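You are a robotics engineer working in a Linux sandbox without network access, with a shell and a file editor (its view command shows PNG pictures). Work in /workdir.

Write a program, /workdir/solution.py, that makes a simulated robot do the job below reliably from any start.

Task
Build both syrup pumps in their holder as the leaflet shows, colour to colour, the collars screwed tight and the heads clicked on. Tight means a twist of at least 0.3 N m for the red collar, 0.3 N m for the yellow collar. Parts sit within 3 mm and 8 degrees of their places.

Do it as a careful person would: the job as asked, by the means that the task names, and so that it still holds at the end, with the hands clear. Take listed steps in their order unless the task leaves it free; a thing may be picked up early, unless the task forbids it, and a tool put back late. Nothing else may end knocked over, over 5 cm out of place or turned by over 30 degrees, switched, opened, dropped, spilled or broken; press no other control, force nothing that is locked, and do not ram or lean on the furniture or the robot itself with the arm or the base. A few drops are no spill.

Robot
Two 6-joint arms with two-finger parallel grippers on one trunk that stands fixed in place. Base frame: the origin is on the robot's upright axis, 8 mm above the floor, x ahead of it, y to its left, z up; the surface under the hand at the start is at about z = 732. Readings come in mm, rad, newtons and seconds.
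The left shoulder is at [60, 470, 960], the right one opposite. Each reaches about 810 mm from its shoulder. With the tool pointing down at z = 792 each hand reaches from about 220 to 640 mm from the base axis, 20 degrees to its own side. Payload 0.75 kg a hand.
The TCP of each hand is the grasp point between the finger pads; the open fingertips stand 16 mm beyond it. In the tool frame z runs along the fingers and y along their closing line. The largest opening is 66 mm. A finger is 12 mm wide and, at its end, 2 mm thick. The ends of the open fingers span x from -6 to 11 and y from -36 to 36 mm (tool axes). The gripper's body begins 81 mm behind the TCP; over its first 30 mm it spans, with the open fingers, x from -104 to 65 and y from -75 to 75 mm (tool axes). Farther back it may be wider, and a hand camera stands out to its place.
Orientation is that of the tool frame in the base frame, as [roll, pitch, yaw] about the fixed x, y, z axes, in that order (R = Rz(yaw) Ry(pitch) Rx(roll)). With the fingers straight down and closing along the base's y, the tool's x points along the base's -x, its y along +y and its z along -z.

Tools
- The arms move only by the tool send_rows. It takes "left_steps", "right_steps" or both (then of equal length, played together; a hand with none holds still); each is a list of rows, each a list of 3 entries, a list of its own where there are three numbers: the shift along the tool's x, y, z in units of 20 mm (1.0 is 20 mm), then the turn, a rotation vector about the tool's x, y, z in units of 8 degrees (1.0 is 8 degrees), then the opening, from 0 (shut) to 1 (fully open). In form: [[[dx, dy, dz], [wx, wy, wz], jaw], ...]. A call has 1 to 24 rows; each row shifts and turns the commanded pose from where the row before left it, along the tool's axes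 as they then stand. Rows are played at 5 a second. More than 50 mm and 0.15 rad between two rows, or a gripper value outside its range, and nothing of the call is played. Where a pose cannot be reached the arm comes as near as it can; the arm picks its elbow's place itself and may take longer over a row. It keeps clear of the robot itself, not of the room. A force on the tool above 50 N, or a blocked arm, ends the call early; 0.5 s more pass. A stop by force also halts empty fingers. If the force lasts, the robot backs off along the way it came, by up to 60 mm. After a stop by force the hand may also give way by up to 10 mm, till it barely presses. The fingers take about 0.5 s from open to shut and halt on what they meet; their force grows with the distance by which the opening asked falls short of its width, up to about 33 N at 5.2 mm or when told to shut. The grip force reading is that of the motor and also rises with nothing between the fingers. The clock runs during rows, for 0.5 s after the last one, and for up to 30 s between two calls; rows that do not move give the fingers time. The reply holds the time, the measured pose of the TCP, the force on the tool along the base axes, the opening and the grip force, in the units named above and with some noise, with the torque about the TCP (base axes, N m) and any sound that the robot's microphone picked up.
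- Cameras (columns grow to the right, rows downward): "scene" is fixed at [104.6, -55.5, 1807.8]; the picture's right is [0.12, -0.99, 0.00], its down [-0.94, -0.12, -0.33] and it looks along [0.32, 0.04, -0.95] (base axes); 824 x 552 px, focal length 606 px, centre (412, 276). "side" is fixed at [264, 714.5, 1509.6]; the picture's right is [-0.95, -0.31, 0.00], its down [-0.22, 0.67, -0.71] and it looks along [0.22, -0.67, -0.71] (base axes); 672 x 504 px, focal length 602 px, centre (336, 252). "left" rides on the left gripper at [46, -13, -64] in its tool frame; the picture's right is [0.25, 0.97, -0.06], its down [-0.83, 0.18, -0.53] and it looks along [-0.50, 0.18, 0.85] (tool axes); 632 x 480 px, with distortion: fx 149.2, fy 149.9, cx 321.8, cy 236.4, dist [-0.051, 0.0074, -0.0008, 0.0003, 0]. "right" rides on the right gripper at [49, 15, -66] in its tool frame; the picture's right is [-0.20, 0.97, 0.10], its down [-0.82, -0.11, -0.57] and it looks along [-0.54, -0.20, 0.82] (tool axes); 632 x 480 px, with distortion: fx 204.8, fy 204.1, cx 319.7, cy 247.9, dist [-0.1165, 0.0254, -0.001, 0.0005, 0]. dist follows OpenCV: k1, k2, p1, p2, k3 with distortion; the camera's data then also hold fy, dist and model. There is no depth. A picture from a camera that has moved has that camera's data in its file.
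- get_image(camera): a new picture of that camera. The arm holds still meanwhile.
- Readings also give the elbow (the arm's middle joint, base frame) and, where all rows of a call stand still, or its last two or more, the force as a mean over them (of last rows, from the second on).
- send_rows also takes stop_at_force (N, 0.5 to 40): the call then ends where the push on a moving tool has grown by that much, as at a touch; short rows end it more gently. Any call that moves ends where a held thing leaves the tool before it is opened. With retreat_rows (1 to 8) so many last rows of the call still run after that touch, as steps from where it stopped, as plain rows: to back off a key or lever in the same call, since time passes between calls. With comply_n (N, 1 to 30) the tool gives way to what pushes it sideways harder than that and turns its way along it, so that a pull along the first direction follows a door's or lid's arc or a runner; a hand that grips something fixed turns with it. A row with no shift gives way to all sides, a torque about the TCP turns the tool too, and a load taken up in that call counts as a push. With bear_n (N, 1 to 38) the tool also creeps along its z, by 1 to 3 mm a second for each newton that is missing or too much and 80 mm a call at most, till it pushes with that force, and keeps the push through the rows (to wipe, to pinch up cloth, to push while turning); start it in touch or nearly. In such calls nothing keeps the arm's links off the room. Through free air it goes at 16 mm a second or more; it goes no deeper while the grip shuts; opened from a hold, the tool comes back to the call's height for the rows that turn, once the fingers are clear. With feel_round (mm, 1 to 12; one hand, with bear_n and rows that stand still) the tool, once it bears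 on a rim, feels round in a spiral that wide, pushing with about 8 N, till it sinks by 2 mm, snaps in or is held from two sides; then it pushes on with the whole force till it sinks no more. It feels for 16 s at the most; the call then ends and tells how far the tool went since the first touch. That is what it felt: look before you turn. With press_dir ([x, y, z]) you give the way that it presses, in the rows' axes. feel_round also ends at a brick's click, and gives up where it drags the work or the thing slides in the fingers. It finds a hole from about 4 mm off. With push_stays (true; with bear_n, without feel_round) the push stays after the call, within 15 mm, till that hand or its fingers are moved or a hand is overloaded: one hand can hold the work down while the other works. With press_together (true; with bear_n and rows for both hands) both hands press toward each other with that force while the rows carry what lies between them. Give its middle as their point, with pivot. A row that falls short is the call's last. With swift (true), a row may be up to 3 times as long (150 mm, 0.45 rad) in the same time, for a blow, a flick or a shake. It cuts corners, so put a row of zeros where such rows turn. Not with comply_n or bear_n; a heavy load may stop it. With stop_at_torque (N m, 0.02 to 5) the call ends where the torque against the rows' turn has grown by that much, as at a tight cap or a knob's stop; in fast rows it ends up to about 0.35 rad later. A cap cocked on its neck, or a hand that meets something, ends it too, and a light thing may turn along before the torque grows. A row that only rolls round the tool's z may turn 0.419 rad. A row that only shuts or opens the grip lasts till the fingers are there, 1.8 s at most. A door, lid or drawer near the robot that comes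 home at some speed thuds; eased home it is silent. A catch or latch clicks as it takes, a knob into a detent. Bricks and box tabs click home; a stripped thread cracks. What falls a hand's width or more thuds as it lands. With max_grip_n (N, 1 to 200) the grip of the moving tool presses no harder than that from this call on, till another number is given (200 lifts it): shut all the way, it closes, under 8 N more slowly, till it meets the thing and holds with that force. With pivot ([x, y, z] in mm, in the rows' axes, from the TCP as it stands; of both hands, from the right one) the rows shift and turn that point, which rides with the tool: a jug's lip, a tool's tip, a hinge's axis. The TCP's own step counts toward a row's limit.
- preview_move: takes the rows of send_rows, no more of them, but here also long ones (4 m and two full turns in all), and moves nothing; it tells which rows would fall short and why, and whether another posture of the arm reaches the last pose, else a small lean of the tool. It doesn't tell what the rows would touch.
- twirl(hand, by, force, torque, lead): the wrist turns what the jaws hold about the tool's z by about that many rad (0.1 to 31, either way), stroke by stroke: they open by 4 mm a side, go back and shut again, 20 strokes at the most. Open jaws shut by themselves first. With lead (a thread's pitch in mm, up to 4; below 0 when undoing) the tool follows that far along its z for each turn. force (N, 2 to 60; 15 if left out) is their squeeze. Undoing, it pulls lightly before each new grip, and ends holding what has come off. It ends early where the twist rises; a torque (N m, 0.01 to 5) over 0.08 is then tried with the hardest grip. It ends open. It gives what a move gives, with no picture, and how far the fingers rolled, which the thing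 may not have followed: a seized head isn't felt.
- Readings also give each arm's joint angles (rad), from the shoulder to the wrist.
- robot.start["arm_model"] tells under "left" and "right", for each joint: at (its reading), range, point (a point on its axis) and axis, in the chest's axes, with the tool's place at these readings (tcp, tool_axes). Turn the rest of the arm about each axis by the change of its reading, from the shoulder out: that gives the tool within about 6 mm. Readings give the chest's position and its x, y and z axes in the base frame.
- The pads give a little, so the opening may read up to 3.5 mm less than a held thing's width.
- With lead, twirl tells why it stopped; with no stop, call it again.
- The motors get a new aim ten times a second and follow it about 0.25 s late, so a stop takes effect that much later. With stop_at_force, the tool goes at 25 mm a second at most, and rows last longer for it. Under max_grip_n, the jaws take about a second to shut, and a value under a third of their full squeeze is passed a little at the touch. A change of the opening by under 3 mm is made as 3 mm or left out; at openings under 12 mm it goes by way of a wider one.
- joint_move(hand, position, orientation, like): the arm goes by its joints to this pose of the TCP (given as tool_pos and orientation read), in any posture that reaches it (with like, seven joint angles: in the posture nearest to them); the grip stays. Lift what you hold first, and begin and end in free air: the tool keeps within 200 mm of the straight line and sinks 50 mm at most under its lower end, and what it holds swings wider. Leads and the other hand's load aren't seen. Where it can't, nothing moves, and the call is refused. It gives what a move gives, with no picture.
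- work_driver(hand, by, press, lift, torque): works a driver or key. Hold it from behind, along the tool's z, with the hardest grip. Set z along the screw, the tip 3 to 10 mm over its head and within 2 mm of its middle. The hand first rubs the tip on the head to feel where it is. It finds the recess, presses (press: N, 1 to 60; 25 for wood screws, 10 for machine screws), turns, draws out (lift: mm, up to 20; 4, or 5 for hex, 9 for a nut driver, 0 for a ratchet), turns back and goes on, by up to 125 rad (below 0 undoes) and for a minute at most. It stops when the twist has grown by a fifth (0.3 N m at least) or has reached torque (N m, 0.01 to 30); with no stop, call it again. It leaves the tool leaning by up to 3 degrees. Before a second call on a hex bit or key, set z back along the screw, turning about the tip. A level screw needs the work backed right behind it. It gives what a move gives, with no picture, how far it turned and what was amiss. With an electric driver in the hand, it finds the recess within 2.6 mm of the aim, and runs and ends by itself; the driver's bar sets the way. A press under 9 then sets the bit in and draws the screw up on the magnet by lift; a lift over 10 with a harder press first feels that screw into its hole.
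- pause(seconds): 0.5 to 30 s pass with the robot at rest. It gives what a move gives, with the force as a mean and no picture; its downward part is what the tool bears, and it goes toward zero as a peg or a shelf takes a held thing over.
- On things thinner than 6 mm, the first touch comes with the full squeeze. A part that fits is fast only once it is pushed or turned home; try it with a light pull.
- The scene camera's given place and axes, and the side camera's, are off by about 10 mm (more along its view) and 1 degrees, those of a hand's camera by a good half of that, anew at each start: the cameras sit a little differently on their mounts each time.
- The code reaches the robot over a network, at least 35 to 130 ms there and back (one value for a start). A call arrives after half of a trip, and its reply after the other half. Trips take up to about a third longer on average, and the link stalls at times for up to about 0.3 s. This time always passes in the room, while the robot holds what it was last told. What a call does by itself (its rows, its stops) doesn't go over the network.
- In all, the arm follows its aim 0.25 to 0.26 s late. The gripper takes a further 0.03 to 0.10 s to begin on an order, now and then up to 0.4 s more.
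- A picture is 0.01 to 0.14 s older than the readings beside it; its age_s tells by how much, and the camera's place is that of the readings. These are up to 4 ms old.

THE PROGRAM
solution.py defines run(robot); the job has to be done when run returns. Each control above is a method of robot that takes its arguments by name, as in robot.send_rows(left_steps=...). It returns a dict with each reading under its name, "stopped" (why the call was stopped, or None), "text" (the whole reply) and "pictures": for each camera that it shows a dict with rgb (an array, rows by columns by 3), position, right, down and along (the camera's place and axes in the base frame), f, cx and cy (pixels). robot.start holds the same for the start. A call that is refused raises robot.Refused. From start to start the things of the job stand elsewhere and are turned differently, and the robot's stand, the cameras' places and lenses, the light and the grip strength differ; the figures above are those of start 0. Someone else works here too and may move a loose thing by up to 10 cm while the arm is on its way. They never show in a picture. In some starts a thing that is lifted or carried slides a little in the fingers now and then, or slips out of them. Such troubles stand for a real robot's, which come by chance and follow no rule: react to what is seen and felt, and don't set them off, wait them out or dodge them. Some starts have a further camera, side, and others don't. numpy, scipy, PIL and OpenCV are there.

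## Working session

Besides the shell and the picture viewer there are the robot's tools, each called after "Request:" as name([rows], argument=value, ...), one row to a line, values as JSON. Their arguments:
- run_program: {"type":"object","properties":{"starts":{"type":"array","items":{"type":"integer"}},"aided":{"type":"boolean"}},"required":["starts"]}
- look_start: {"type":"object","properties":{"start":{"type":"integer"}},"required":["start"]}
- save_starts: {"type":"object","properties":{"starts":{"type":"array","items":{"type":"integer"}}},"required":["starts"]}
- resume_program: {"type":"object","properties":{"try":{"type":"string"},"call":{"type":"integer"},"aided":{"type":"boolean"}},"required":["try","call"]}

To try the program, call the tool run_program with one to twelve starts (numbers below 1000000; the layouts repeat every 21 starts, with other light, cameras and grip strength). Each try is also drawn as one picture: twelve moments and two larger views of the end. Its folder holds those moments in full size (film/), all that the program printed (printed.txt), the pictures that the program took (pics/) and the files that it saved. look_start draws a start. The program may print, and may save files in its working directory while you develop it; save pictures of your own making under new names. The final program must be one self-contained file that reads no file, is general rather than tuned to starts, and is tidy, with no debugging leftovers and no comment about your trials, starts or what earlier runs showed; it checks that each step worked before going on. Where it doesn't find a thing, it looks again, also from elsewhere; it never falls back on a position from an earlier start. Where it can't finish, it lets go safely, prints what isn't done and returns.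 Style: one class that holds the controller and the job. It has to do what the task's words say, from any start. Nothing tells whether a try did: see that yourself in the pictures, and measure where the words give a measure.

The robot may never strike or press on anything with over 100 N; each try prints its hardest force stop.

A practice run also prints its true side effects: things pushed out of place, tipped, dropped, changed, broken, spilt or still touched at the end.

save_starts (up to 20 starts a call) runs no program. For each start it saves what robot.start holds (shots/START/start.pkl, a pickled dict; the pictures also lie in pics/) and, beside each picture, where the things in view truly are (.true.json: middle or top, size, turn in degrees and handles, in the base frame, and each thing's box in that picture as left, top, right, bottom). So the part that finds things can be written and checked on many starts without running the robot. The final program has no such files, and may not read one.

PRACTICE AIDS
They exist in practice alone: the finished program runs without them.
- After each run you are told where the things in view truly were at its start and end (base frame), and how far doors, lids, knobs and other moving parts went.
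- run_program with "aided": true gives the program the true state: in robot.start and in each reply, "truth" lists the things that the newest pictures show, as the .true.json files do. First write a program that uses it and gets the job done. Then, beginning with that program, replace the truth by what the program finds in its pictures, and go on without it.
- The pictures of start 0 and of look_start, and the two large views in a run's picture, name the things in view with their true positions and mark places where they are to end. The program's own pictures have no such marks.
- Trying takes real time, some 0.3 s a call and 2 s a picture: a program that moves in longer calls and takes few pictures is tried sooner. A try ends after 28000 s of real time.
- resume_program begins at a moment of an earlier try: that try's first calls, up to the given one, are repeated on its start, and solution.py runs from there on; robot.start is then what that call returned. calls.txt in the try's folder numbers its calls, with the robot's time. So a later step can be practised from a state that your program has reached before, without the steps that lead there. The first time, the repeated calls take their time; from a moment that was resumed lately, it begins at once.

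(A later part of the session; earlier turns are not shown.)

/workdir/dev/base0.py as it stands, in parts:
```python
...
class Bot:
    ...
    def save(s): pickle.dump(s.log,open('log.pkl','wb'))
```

Request:
run_program(starts=[148,149,150,151,152,153])

```text
start 148: the program ran to its end; ended at 1211 s after 772 calls; force stops 0; side effects: none; picture: runs/067_start148/film.png
truly, at the start (base frame, mm): strawberry bottle middle [451.0, 210.0, 795.0], turned 5.0 degrees; pump barrel middle [500.0, 324.0, 797.0], turned 1.0 degrees; valve ball middle [570.0, 154.0, 772.0], turned -116.0 degrees; pump spring middle [533.0, 413.0, 761.0], turned -178.0 degrees; pump plunger middle [415.0, 128.0, 773.0], turned 13.0 degrees; mango bottle middle [377.0, -530.0, 795.0], turned 2.0 degrees; pump barrel middle [612.0, -251.0, 797.0], turned -127.0 degrees; valve ball middle [490.0, -215.0, 772.0], turned -90.0 degrees; pump spring middle [632.0, 40.0, 761.0], turned 121.0 degrees; pump plunger middle [348.0, -346.0, 773.0], turned 149.0 degrees; red collar middle [658.0, 145.0, 760.0], turned 152.0 degrees; red pump head middle [315.0, -102.0, 757.0], turned 60.0 degrees; yellow collar middle [735.0, -407.0, 760.0], turned -1.0 degrees; yellow pump head middle [405.0, -69.0, 757.0], turned -154.0 degrees; drying rack middle [611.0, 235.0, 763.0], turned -116.0 degrees
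truly, at the end (base frame, mm): strawberry bottle middle [522.0, 21.0, 800.0], turned -97.0 degrees; pump barrel middle [522.0, 20.0, 810.0], turned -66.0 degrees; pump plunger middle [522.0, 20.0, 871.0], turned 61.0 degrees; mango bottle middle [510.0, -86.0, 800.0], turned 83.0 degrees; pump barrel middle [509.0, -86.0, 810.0], turned -105.0 degrees; valve ball middle [509.0, -86.0, 802.0], turned -31.0 degrees; pump spring middle [508.0, -86.0, 827.0], turned 117.0 degrees; pump plunger middle [509.0, -86.0, 871.0], turned 96.0 degrees; red collar middle [522.0, 21.0, 852.0], turned 138.0 degrees; red pump head middle [508.0, 22.0, 899.0], turned -97.0 degrees; yellow collar middle [510.0, -86.0, 852.0], turned 48.0 degrees; yellow pump head middle [495.0, -84.0, 899.0], turned -97.0 degrees; drying rack middle [490.0, -307.0, 763.0], turned -90.0 degrees
red bottle: the bottle is not where it was seen; trying again
Both pumps are built.

start 149: the program ran to its end; ended at 1213 s after 780 calls; force stops 0; side effects: none; picture: runs/067_start149/film.png
truly, at the start (base frame, mm): strawberry bottle middle [628.0, 373.0, 779.0], turned -38.0 degrees; pump barrel middle [503.0, 412.0, 781.0], turned 11.0 degrees; valve ball middle [508.0, 133.0, 757.0], turned -78.0 degrees; pump spring middle [695.0, 183.0, 746.0], turned 70.0 degrees; pump plunger middle [348.0, 352.0, 758.0], turned -30.0 degrees; mango bottle middle [316.0, -261.0, 779.0], turned -70.0 degrees; pump barrel middle [572.0, -288.0, 791.0], turned 84.0 degrees; valve ball middle [609.0, -232.0, 757.0], turned -113.0 degrees; pump spring middle [578.0, -146.0, 746.0], turned 29.0 degrees; pump plunger middle [631.0, -150.0, 758.0], turned -130.0 degrees; red collar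 middle [287.0, 203.0, 745.0], turned -140.0 degrees; red pump head middle [580.0, -28.0, 742.0], turned 150.0 degrees; yellow collar middle [374.0, 17.0, 745.0], turned 37.0 degrees; yellow pump head middle [444.0, -164.0, 742.0], turned 50.0 degrees; drying rack middle [490.0, 217.0, 748.0], turned -78.0 degrees; drying rack middle [576.0, -311.0, 748.0], turned -113.0 degrees
truly, at the end (base frame, mm): strawberry bottle middle [498.0, 27.0, 783.0], turned -86.0 degrees; pump barrel middle [498.0, 27.0, 793.0], turned -62.0 degrees; pump spring middle [498.0, 26.0, 809.0], turned 40.0 degrees; pump plunger middle [499.0, 27.0, 851.0], turned -126.0 degrees; mango bottle middle [505.0, -74.0, 783.0], turned -86.0 degrees; pump barrel middle [505.0, -74.0, 793.0], turned 111.0 degrees; valve ball middle [505.0, -74.0, 785.0], turned -83.0 degrees; pump spring middle [506.0, -75.0, 809.0], turned 37.0 degrees; pump plunger middle [506.0, -74.0, 851.0], turned -113.0 degrees; red collar middle [498.0, 27.0, 832.0], turned -9.0 degrees; red pump head middle [485.0, 26.0, 878.0], turned -86.0 degrees; yellow collar middle [505.0, -74.0, 832.0], turned 58.0 degrees; yellow pump head middle [492.0, -75.0, 877.0], turned -86.0 degrees
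Both pumps are built.

start 150: the program ran to its end; ended at 1213 s after 834 calls; force stops 0; side effects: none; picture: runs/067_start150/film.png
truly, at the start (base frame, mm): strawberry bottle middle [358.0, 122.0, 799.0], turned -21.0 degrees; pump barrel middle [563.0, 433.0, 801.0], turned -19.0 degrees; valve ball middle [593.0, 138.0, 776.0], turned -96.0 degrees; pump spring middle [413.0, 209.0, 765.0], turned -98.0 degrees; pump plunger middle [500.0, 359.0, 777.0], turned -28.0 degrees; mango bottle middle [488.0, -220.0, 799.0], turned 54.0 degrees; pump barrel middle [494.0, -303.0, 801.0], turned 129.0 degrees; valve ball middle [609.0, -175.0, 776.0], turned -73.0 degrees; pump spring middle [409.0, -249.0, 765.0], turned 19.0 degrees; pump plunger middle [682.0, -344.0, 787.0], turned 1.0 degrees; red collar middle [609.0, -19.0, 764.0], turned 32.0 degrees; red pump head middle [367.0, 5.0, 761.0], turned -123.0 degrees; yellow collar middle [415.0, -411.0, 764.0], turned 68.0 degrees; yellow pump head middle [460.0, 302.0, 761.0], turned 38.0 degrees; drying rack middle [603.0, 226.0, 767.0], turned -96.0 degrees; drying rack middle [634.0, -260.0, 767.0], turned -73.0 degrees
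truly, at the end (base frame, mm): strawberry bottle middle [522.0, 49.0, 803.0], turned 2.0 degrees; pump barrel middle [522.0, 49.0, 813.0], turned -76.0 degrees; pump spring middle [522.0, 49.0, 830.0], turned -145.0 degrees; mango bottle middle [525.0, -56.0, 803.0], turned 92.0 degrees; pump barrel middle [525.0, -56.0, 813.0], turned 174.0 degrees; valve ball middle [525.0, -56.0, 805.0], turned -79.0 degrees; pump spring middle [525.0, -57.0, 830.0], turned 66.0 degrees; pump plunger middle [525.0, -56.0, 873.0], turned 29.0 degrees; red collar middle [522.0, 49.0, 854.0], turned -121.0 degrees; red pump head middle [508.0, 49.0, 901.0], turned -88.0 degrees; yellow collar middle [525.0, -56.0, 854.0], turned -137.0 degrees; yellow pump head middle [511.0, -57.0, 901.0], turned -88.0 degrees
yellow head: the head did not go in; trying again
Both pumps are built.

start 151: the program ran to its end; ended at 1181 s after 759 calls; force stops 0; side effects: none; picture: runs/067_start151/film.png
truly, at the start (base frame, mm): strawberry bottle middle [310.0, 298.0, 779.0], turned 16.0 degrees; pump barrel middle [390.0, 170.0, 781.0], turned -108.0 degrees; valve ball middle [457.0, 285.0, 758.0], turned -83.0 degrees; pump spring middle [575.0, 332.0, 748.0], turned 48.0 degrees; pump plunger middle [438.0, 307.0, 769.0], turned 14.0 degrees; mango bottle middle [353.0, -298.0, 779.0], turned -103.0 degrees; pump barrel middle [679.0, -257.0, 781.0], turned 79.0 degrees; valve ball middle [515.0, -136.0, 758.0], turned -74.0 degrees; pump spring middle [657.0, -158.0, 748.0], turned -37.0 degrees; pump plunger middle [557.0, 102.0, 759.0], turned -114.0 degrees; red collar middle [414.0, -99.0, 747.0], turned 7.0 degrees; red pump head middle [318.0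, 18.0, 745.0], turned -179.0 degrees; yellow collar middle [620.0, -105.0, 747.0], turned -94.0 degrees; yellow pump head middle [327.0, 430.0, 745.0], turned 33.0 degrees; drying rack middle [447.0, 365.0, 750.0], turned -83.0 degrees; drying rack middle [538.0, -214.0, 750.0], turned -74.0 degrees
truly, at the end (base frame, mm): strawberry bottle middle [477.0, 137.0, 783.0], turned 4.0 degrees; pump barrel middle [477.0, 137.0, 792.0], turned -98.0 degrees; pump spring middle [476.0, 136.0, 808.0], turned 46.0 degrees; pump plunger middle [476.0, 137.0, 847.0], turned -6.0 degrees; mango bottle middle [487.0, 41.0, 783.0], turned 6.0 degrees; pump barrel middle [487.0, 42.0, 792.0], turned 105.0 degrees; valve ball middle [487.0, 42.0, 785.0], turned -11.0 degrees; pump spring middle [487.0, 42.0, 808.0], turned -8.0 degrees; pump plunger middle [487.0, 42.0, 847.0], turned -71.0 degrees; red collar middle [477.0, 137.0, 830.0], turned -47.0 degrees; red pump head middle [464.0, 136.0, 874.0], turned -84.0 degrees; yellow collar middle [487.0, 41.0, 830.0], turned -93.0 degrees; yellow pump head middle [474.0, 40.0, 873.0], turned -84.0 degrees; drying rack middle [446.0, 365.0, 750.0], turned -83.0 degrees
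Both pumps are built.

start 152: the program ran to its end; ended at 1258 s after 857 calls; force stops 0; side effects: none; picture: runs/067_start152/film.png
truly, at the start (base frame, mm): strawberry bottle middle [389.0, 389.0, 782.0], turned 128.0 degrees; pump barrel middle [727.0, 142.0, 784.0], turned 68.0 degrees; valve ball middle [729.0, 255.0, 760.0], turned -83.0 degrees; pump spring middle [565.0, 469.0, 749.0], turned 34.0 degrees; pump plunger middle [607.0, 460.0, 760.0], turned 144.0 degrees; mango bottle middle [524.0, -207.0, 782.0], turned -4.0 degrees; pump barrel middle [651.0, -77.0, 784.0], turned -3.0 degrees; valve ball middle [712.0, -169.0, 760.0], turned -108.0 degrees; pump spring middle [540.0, -422.0, 749.0], turned -109.0 degrees; pump plunger middle [437.0, 95.0, 760.0], turned -142.0 degrees; red collar middle [376.0, -23.0, 748.0], turned 113.0 degrees; red pump head middle [474.0, 216.0, 745.0], turned 144.0 degrees; yellow collar middle [305.0, -330.0, 748.0], turned 11.0 degrees; yellow pump head middle [451.0, -87.0, 745.0], turned -153.0 degrees; drying rack middle [718.0, 343.0, 751.0], turned -83.0 degrees
truly, at the end (base frame, mm): strawberry bottle middle [564.0, 88.0, 786.0], turned 177.0 degrees; pump barrel middle [565.0, 88.0, 797.0], turned 11.0 degrees; pump spring middle [565.0, 88.0, 814.0], turned 43.0 degrees; pump plunger middle [564.0, 88.0, 856.0], turned 138.0 degrees; mango bottle middle [558.0, -16.0, 786.0], turned 86.0 degrees; pump barrel middle [558.0, -16.0, 797.0], turned 20.0 degrees; pump spring middle [558.0, -15.0, 814.0], turned -161.0 degrees; pump plunger middle [558.0, -16.0, 857.0], turned -156.0 degrees; red collar middle [564.0, 88.0, 837.0], turned 14.0 degrees; red pump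 head middle [550.0, 89.0, 884.0], turned -94.0 degrees; yellow collar middle [558.0, -16.0, 838.0], turned 147.0 degrees; yellow pump head middle [544.0, -15.0, 885.0], turned -93.0 degrees
Both pumps are built.

start 153: the program ran to its end; ended at 1322 s after 882 calls; force stops 0; side effects: none; picture: runs/067_start153/film.png
truly, at the start (base frame, mm): strawberry bottle middle [374.0, 405.0, 778.0], turned 115.0 degrees; pump barrel middle [563.0, 201.0, 780.0], turned -81.0 degrees; valve ball middle [454.0, 229.0, 757.0], turned -98.0 degrees; pump spring middle [510.0, 184.0, 748.0], turned -106.0 degrees; pump plunger middle [285.0, 71.0, 758.0], turned -78.0 degrees; mango bottle middle [421.0, -404.0, 778.0], turned -47.0 degrees; pump barrel middle [348.0, -125.0, 780.0], turned 107.0 degrees; pump spring middle [471.0, -81.0, 743.0], turned -23.0 degrees; pump plunger middle [472.0, -274.0, 758.0], turned 142.0 degrees; red collar middle [416.0, -30.0, 747.0], turned -176.0 degrees; red pump head middle [236.0, 118.0, 744.0], turned 123.0 degrees; yellow collar middle [344.0, 27.0, 747.0], turned -54.0 degrees; yellow pump head middle [602.0, 13.0, 744.0], turned 22.0 degrees; drying rack middle [465.0, 308.0, 750.0], turned -98.0 degrees; drying rack middle [601.0, -168.0, 750.0], turned -98.0 degrees
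truly, at the end (base frame, mm): strawberry bottle middle [468.0, 82.0, 782.0], turned 94.0 degrees; pump barrel middle [468.0, 81.0, 791.0], turned -98.0 degrees; pump spring middle [469.0, 81.0, 806.0], turned -83.0 degrees; pump plunger middle [468.0, 81.0, 844.0], turned -30.0 degrees; mango bottle middle [476.0, -11.0, 782.0], turned -85.0 degrees; pump barrel middle [476.0, -11.0, 791.0], turned 62.0 degrees; pump spring middle [476.0, -11.0, 806.0], turned 0.0 degrees; pump plunger middle [476.0, -11.0, 844.0], turned 102.0 degrees; red collar middle [468.0, 82.0, 827.0], turned -4.0 degrees; red pump head middle [456.0, 80.0, 869.0], turned -86.0 degrees; yellow collar middle [476.0, -11.0, 827.0], turned 132.0 degrees; yellow pump head middle [463.0, -12.0, 869.0], turned -86.0 degrees; drying rack middle [465.0, 308.0, 750.0], turned -98.0 degrees
yellow collar: the collar binds before it is down; trying again
Both pumps are built.
```

```bash
cd /workdir && cmp solution.py dev/final_067.py && echo same && ls -d runs/* | tail -3
```

```text
same
runs/067_start151
runs/067_start152
runs/067_start153
```

Request:
run_program(starts=[154,155,156,157,158,159])

```text
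start 154: the program ran to its end; ended at 1143 s after 766 calls; force stops 0; side effects: none; picture: runs/068_start154/film.png
truly, at the start (base frame, mm): strawberry bottle middle [324.0, 260.0, 784.0], turned -90.0 degrees; pump barrel middle [663.0, 456.0, 786.0], turned 86.0 degrees; pump spring middle [576.0, 131.0, 754.0], turned -10.0 degrees; pump plunger middle [288.0, 502.0, 764.0], turned 24.0 degrees; mango bottle middle [453.0, -130.0, 784.0], turned 47.0 degrees; pump barrel middle [372.0, 86.0, 786.0], turned -161.0 degrees; valve ball middle [571.0, -94.0, 764.0], turned -78.0 degrees; pump spring middle [563.0, -304.0, 754.0], turned -175.0 degrees; pump plunger middle [482.0, 32.0, 768.0], turned 99.0 degrees; red collar middle [361.0, 365.0, 753.0], turned -70.0 degrees; red pump head middle [363.0, 187.0, 750.0], turned 0.0 degrees; yellow collar middle [362.0, -317.0, 753.0], turned -115.0 degrees; yellow pump head middle [329.0, 13.0, 750.0], turned 116.0 degrees; drying rack middle [477.0, 356.0, 756.0], turned -67.0 degrees; drying rack middle [588.0, -172.0, 756.0], turned -78.0 degrees
truly, at the end (base frame, mm): strawberry bottle middle [484.0, 124.0, 788.0], turned -86.0 degrees; pump barrel middle [493.0, 32.0, 797.0], turned 54.0 degrees; pump spring middle [483.0, 124.0, 812.0], turned 29.0 degrees; pump plunger middle [493.0, 31.0, 851.0], turned 66.0 degrees; mango bottle middle [493.0, 31.0, 788.0], turned 5.0 degrees; pump barrel middle [484.0, 125.0, 797.0], turned -148.0 degrees; valve ball middle [493.0, 32.0, 790.0], turned -56.0 degrees; pump spring middle [494.0, 32.0, 812.0], turned -89.0 degrees; pump plunger middle [484.0, 124.0, 851.0], turned 109.0 degrees; red collar middle [484.0, 124.0, 834.0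], turned -127.0 degrees; red pump head middle [471.0, 123.0, 877.0], turned -85.0 degrees; yellow collar middle [493.0, 31.0, 834.0], turned 120.0 degrees; yellow pump head middle [480.0, 30.0, 876.0], turned -85.0 degrees; drying rack middle [477.0, 356.0, 756.0], turned -67.0 degrees
Both pumps are built.

start 155: the program ran to its end; ended at 1278 s after 839 calls; force stops 0; side effects: none; picture: runs/068_start155/film.png
truly, at the start (base frame, mm): strawberry bottle middle [377.0, 185.0, 791.0], turned -7.0 degrees; pump barrel middle [297.0, 293.0, 793.0], turned -108.0 degrees; valve ball middle [563.0, 215.0, 770.0], turned -69.0 degrees; pump spring middle [632.0, 371.0, 760.0], turned -2.0 degrees; pump plunger middle [624.0, 155.0, 770.0], turned 174.0 degrees; mango bottle middle [630.0, -176.0, 801.0], turned 55.0 degrees; pump barrel middle [542.0, -428.0, 793.0], turned 79.0 degrees; valve ball middle [602.0, -106.0, 770.0], turned -45.0 degrees; pump spring middle [637.0, -14.0, 760.0], turned 143.0 degrees; pump plunger middle [499.0, -232.0, 770.0], turned 2.0 degrees; red collar middle [493.0, 473.0, 759.0], turned 84.0 degrees; red pump head middle [331.0, -363.0, 756.0], turned 178.0 degrees; yellow collar middle [454.0, -125.0, 759.0], turned -130.0 degrees; yellow pump head middle [771.0, 396.0, 756.0], turned 4.0 degrees; drying rack middle [533.0, 292.0, 762.0], turned -69.0 degrees
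truly, at the end (base frame, mm): strawberry bottle middle [538.0, 92.0, 795.0], turned 4.0 degrees; pump barrel middle [537.0, 92.0, 805.0], turned -163.0 degrees; pump spring middle [538.0, 92.0, 820.0], turned -30.0 degrees; pump plunger middle [538.0, 92.0, 860.0], turned -178.0 degrees; mango bottle middle [545.0, -5.0, 795.0], turned 94.0 degrees; pump barrel middle [545.0, -5.0, 805.0], turned 169.0 degrees; pump spring middle [545.0, -5.0, 820.0], turned -103.0 degrees; pump plunger middle [545.0, -4.0, 860.0], turned 77.0 degrees; red collar middle [538.0, 92.0, 842.0], turned 176.0 degrees; red pump head middle [524.0, 91.0, 886.0], turned -87.0 degrees; yellow collar middle [545.0, -5.0, 842.0], turned 163.0 degrees; yellow pump head middle [532.0, -5.0, 886.0], turned -86.0 degrees; drying rack middle [533.0, 292.0, 762.0], turned -69.0 degrees
Both pumps are built.

start 156: the program ran to its end; ended at 1156 s after 803 calls; force stops 0; side effects: none; picture: runs/068_start156/film.png
truly, at the start (base frame, mm): strawberry bottle middle [711.0, 362.0, 787.0], turned -136.0 degrees; pump barrel middle [409.0, 524.0, 789.0], turned 93.0 degrees; valve ball middle [529.0, 283.0, 766.0], turned -94.0 degrees; pump spring middle [651.0, 361.0, 757.0], turned -175.0 degrees; pump plunger middle [512.0, 121.0, 771.0], turned -119.0 degrees; mango bottle middle [299.0, -186.0, 787.0], turned 3.0 degrees; pump barrel middle [465.0, -42.0, 789.0], turned 176.0 degrees; valve ball middle [537.0, -128.0, 766.0], turned -116.0 degrees; pump spring middle [549.0, -353.0, 757.0], turned 39.0 degrees; pump plunger middle [672.0, -312.0, 767.0], turned -107.0 degrees; red collar middle [400.0, 123.0, 756.0], turned 170.0 degrees; red pump head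 middle [635.0, 409.0, 753.0], turned 159.0 degrees; yellow collar middle [369.0, 46.0, 756.0], turned 146.0 degrees; yellow pump head middle [342.0, -300.0, 753.0], turned 6.0 degrees; drying rack middle [535.0, 364.0, 759.0], turned -94.0 degrees; leaflet middle [716.0, 78.0, 875.0], turned -91.0 degrees
truly, at the end (base frame, mm): strawberry bottle middle [510.0, 135.0, 791.0], turned 180.0 degrees; pump barrel middle [510.0, 136.0, 800.0], turned 37.0 degrees; pump spring middle [509.0, 135.0, 816.0], turned -172.0 degrees; pump plunger middle [509.0, 135.0, 855.0], turned -98.0 degrees; mango bottle middle [511.0, 40.0, 791.0], turned 91.0 degrees; pump plunger middle [511.0, 40.0, 855.0], turned -61.0 degrees; red collar middle [510.0, 135.0, 837.0], turned -143.0 degrees; red pump head middle [497.0, 135.0, 880.0], turned -89.0 degrees; yellow collar middle [511.0, 40.0, 837.0], turned 170.0 degrees; yellow pump head middle [498.0, 40.0, 880.0], turned -89.0 degrees; drying rack middle [535.0, 364.0, 759.0], turned -94.0 degrees
Both pumps are built.

start 157: the program ran to its end; ended at 1156 s after 752 calls; force stops 0; side effects: none; picture: runs/068_start157/film.png
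truly, at the start (base frame, mm): strawberry bottle middle [303.0, 189.0, 786.0], turned -36.0 degrees; pump barrel middle [611.0, 65.0, 788.0], turned -51.0 degrees; pump spring middle [478.0, 151.0, 754.0], turned -58.0 degrees; pump plunger middle [602.0, 158.0, 765.0], turned -167.0 degrees; mango bottle middle [658.0, -405.0, 786.0], turned -119.0 degrees; pump barrel middle [660.0, -90.0, 788.0], turned 107.0 degrees; pump spring middle [491.0, -144.0, 754.0], turned 116.0 degrees; pump plunger middle [403.0, -55.0, 765.0], turned -23.0 degrees; red collar middle [502.0, 337.0, 753.0], turned 43.0 degrees; red pump head middle [322.0, 84.0, 750.0], turned -61.0 degrees; yellow collar middle [374.0, 4.0, 753.0], turned 65.0 degrees; yellow pump head middle [344.0, -89.0, 750.0], turned 142.0 degrees; drying rack middle [555.0, -251.0, 756.0], turned -88.0 degrees
truly, at the end (base frame, mm): strawberry bottle middle [501.0, 92.0, 790.0], turned -3.0 degrees; pump barrel middle [501.0, 92.0, 800.0], turned -23.0 degrees; pump spring middle [501.0, 92.0, 816.0], turned -37.0 degrees; pump plunger middle [501.0, 92.0, 857.0], turned -165.0 degrees; mango bottle middle [498.0, -8.0, 790.0], turned -92.0 degrees; pump barrel middle [498.0, -8.0, 800.0], turned 147.0 degrees; pump spring middle [498.0, -8.0, 816.0], turned 81.0 degrees; pump plunger middle [498.0, -8.0, 857.0], turned -71.0 degrees; red collar middle [501.0, 92.0, 839.0], turned 8.0 degrees; red pump head middle [487.0, 92.0, 884.0], turned -92.0 degrees; yellow collar middle [498.0, -8.0, 839.0], turned 8.0 degrees; yellow pump head middle [484.0, -8.0, 884.0], turned -92.0 degrees
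Both pumps are built.

start 158: the program ran to its end; ended at 1159 s after 771 calls; force stops 0; side effects: none; picture: runs/068_start158/film.png
truly, at the start (base frame, mm): strawberry bottle middle [423.0, 358.0, 782.0], turned -36.0 degrees; pump barrel middle [362.0, 490.0, 784.0], turned 44.0 degrees; valve ball middle [519.0, 459.0, 761.0], turned -108.0 degrees; pump spring middle [588.0, 119.0, 751.0], turned -109.0 degrees; pump plunger middle [588.0, 390.0, 762.0], turned 169.0 degrees; mango bottle middle [417.0, 140.0, 782.0], turned -115.0 degrees; pump barrel middle [436.0, 200.0, 784.0], turned 82.0 degrees; valve ball middle [524.0, -15.0, 761.0], turned -80.0 degrees; pump spring middle [508.0, 65.0, 751.0], turned 149.0 degrees; pump plunger middle [374.0, -122.0, 762.0], turned 38.0 degrees; red collar middle [626.0, -11.0, 750.0], turned -133.0 degrees; red pump head middle [312.0, 287.0, 747.0], turned 44.0 degrees; yellow collar middle [406.0, -188.0, 750.0], turned 132.0 degrees; yellow pump head middle [398.0, 262.0, 747.0], turned 20.0 degrees; drying rack middle [537.0, -98.0, 753.0], turned -80.0 degrees
truly, at the end (base frame, mm): strawberry bottle middle [511.0, 263.0, 786.0], turned -5.0 degrees; pump barrel middle [511.0, 263.0, 796.0], turned 12.0 degrees; valve ball middle [511.0, 263.0, 788.0], turned -120.0 degrees; pump spring middle [512.0, 263.0, 812.0], turned -133.0 degrees; pump plunger middle [511.0, 263.0, 852.0], turned 128.0 degrees; mango bottle middle [505.0, 164.0, 786.0], turned -94.0 degrees; pump barrel middle [506.0, 164.0, 796.0], turned 79.0 degrees; valve ball middle [506.0, 164.0, 788.0], turned -6.0 degrees; pump spring middle [506.0, 164.0, 812.0], turned 120.0 degrees; pump plunger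 middle [505.0, 164.0, 852.0], turned 90.0 degrees; red collar middle [511.0, 263.0, 834.0], turned -38.0 degrees; red pump head middle [498.0, 263.0, 878.0], turned -94.0 degrees; yellow collar middle [505.0, 164.0, 834.0], turned 143.0 degrees; yellow pump head middle [492.0, 165.0, 878.0], turned -94.0 degrees; drying rack middle [545.0, 538.0, 753.0], turned -108.0 degrees
Both pumps are built.

start 159: the program ran to its end; ended at 1205 s after 811 calls; force stops 0; side effects: none; picture: runs/068_start159/film.png
truly, at the start (base frame, mm): strawberry bottle middle [379.0, 85.0, 776.0], turned -31.0 degrees; pump barrel middle [271.0, 273.0, 778.0], turned -151.0 degrees; valve ball middle [498.0, 233.0, 756.0], turned -111.0 degrees; pump spring middle [666.0, 156.0, 746.0], turned 175.0 degrees; pump plunger middle [509.0, 488.0, 757.0], turned -39.0 degrees; mango bottle middle [358.0, -145.0, 776.0], turned -41.0 degrees; pump barrel middle [626.0, -83.0, 778.0], turned 148.0 degrees; valve ball middle [645.0, -163.0, 756.0], turned -88.0 degrees; pump spring middle [269.0, -223.0, 746.0], turned -54.0 degrees; pump plunger middle [453.0, -241.0, 757.0], turned -8.0 degrees; red collar middle [361.0, 232.0, 745.0], turned -13.0 degrees; red pump head middle [392.0, 346.0, 743.0], turned -143.0 degrees; yellow collar middle [525.0, -99.0, 745.0], turned -4.0 degrees; yellow pump head middle [516.0, -210.0, 743.0], turned -99.0 degrees; drying rack middle [528.0, 307.0, 748.0], turned -111.0 degrees; leaflet middle [822.0, 96.0, 869.0], turned -90.0 degrees
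truly, at the end (base frame, mm): strawberry bottle middle [515.0, 100.0, 780.0], turned -2.0 degrees; pump barrel middle [515.0, 100.0, 790.0], turned 144.0 degrees; valve ball middle [515.0, 100.0, 782.0], turned -101.0 degrees; pump spring middle [515.0, 100.0, 805.0], turned 173.0 degrees; pump plunger middle [515.0, 100.0, 843.0], turned -94.0 degrees; mango bottle middle [515.0, 6.0, 780.0], turned -1.0 degrees; pump barrel middle [514.0, 6.0, 790.0], turned 172.0 degrees; pump spring middle [514.0, 6.0, 805.0], turned 137.0 degrees; pump plunger middle [515.0, 6.0, 843.0], turned -61.0 degrees; red collar middle [515.0, 100.0, 826.0], turned -146.0 degrees; red pump head middle [502.0, 100.0, 868.0], turned -91.0 degrees; yellow collar middle [515.0, 6.0, 826.0], turned -116.0 degrees; yellow pump head middle [502.0, 6.0, 868.0], turned -91.0 degrees; drying rack middle [528.0, 307.0, 748.0], turned -111.0 degrees
yellow collar: the collar is not where it was seen; trying again
Both pumps are built.
```

```bash
cd /workdir && cmp solution.py runs/068_start159/solution.py && cmp solution.py runs/067_start148/solution.py && echo same-file && python - <<'E'
import glob
from PIL import Image, ImageDraw
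runs=sorted(glob.glob('runs/06[78]_start*'))
W=Image.new('RGB',(1600,900))
for i,r in enumerate(runs):
    im=Image.open(sorted(glob.glob(f'{r}/film/*.png'))[-1]).convert('RGB')
    w,h=im.size; a=int(w*.28)
    im=im.crop((w//2-a,h//2-3*a//4,w//2+a,h//2+3*a//4)).resize((400,300),Image.LANCZOS)
    ImageDraw.Draw(im).text((3,3),r[5:],fill=(255,255,0))
    W.paste(im,((i%4)*400,(i//4)*300))
W.save('/tmp/ends2.png')
E
grep -h "trying again\|Stopped\|lies nowhere" runs/06[78]_start*/printed.txt
```

```text
same-file
red bottle: the bottle is not where it was seen; trying again
yellow head: the head did not go in; trying again
yellow collar: the collar binds before it is down; trying again
yellow collar: the collar is not where it was seen; trying again
```

View /tmp/ends2.png

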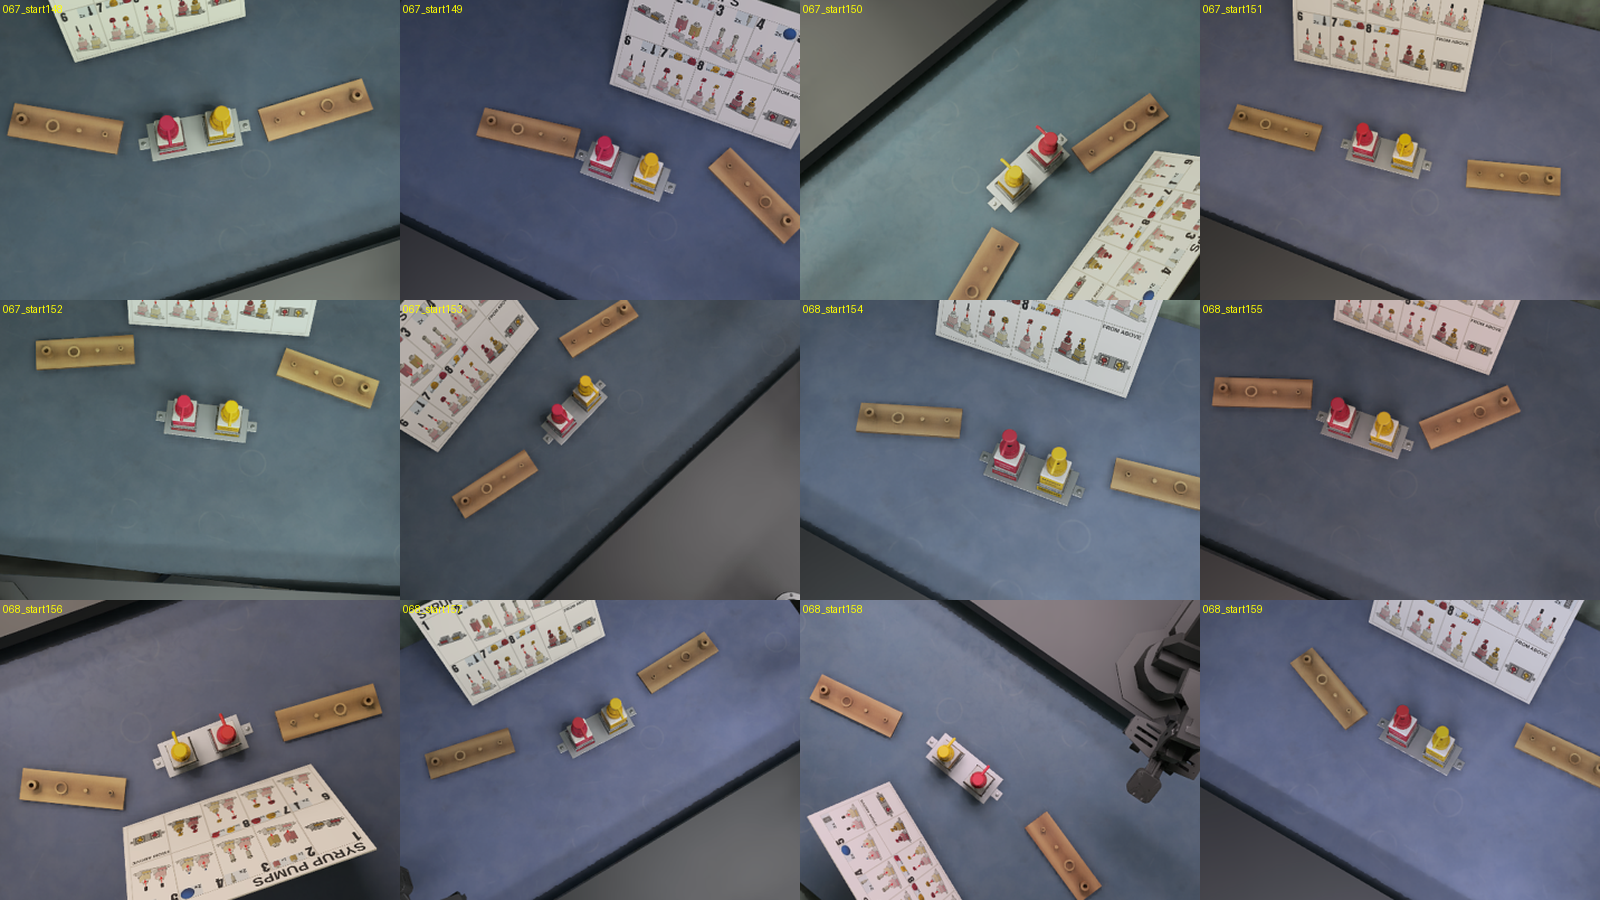

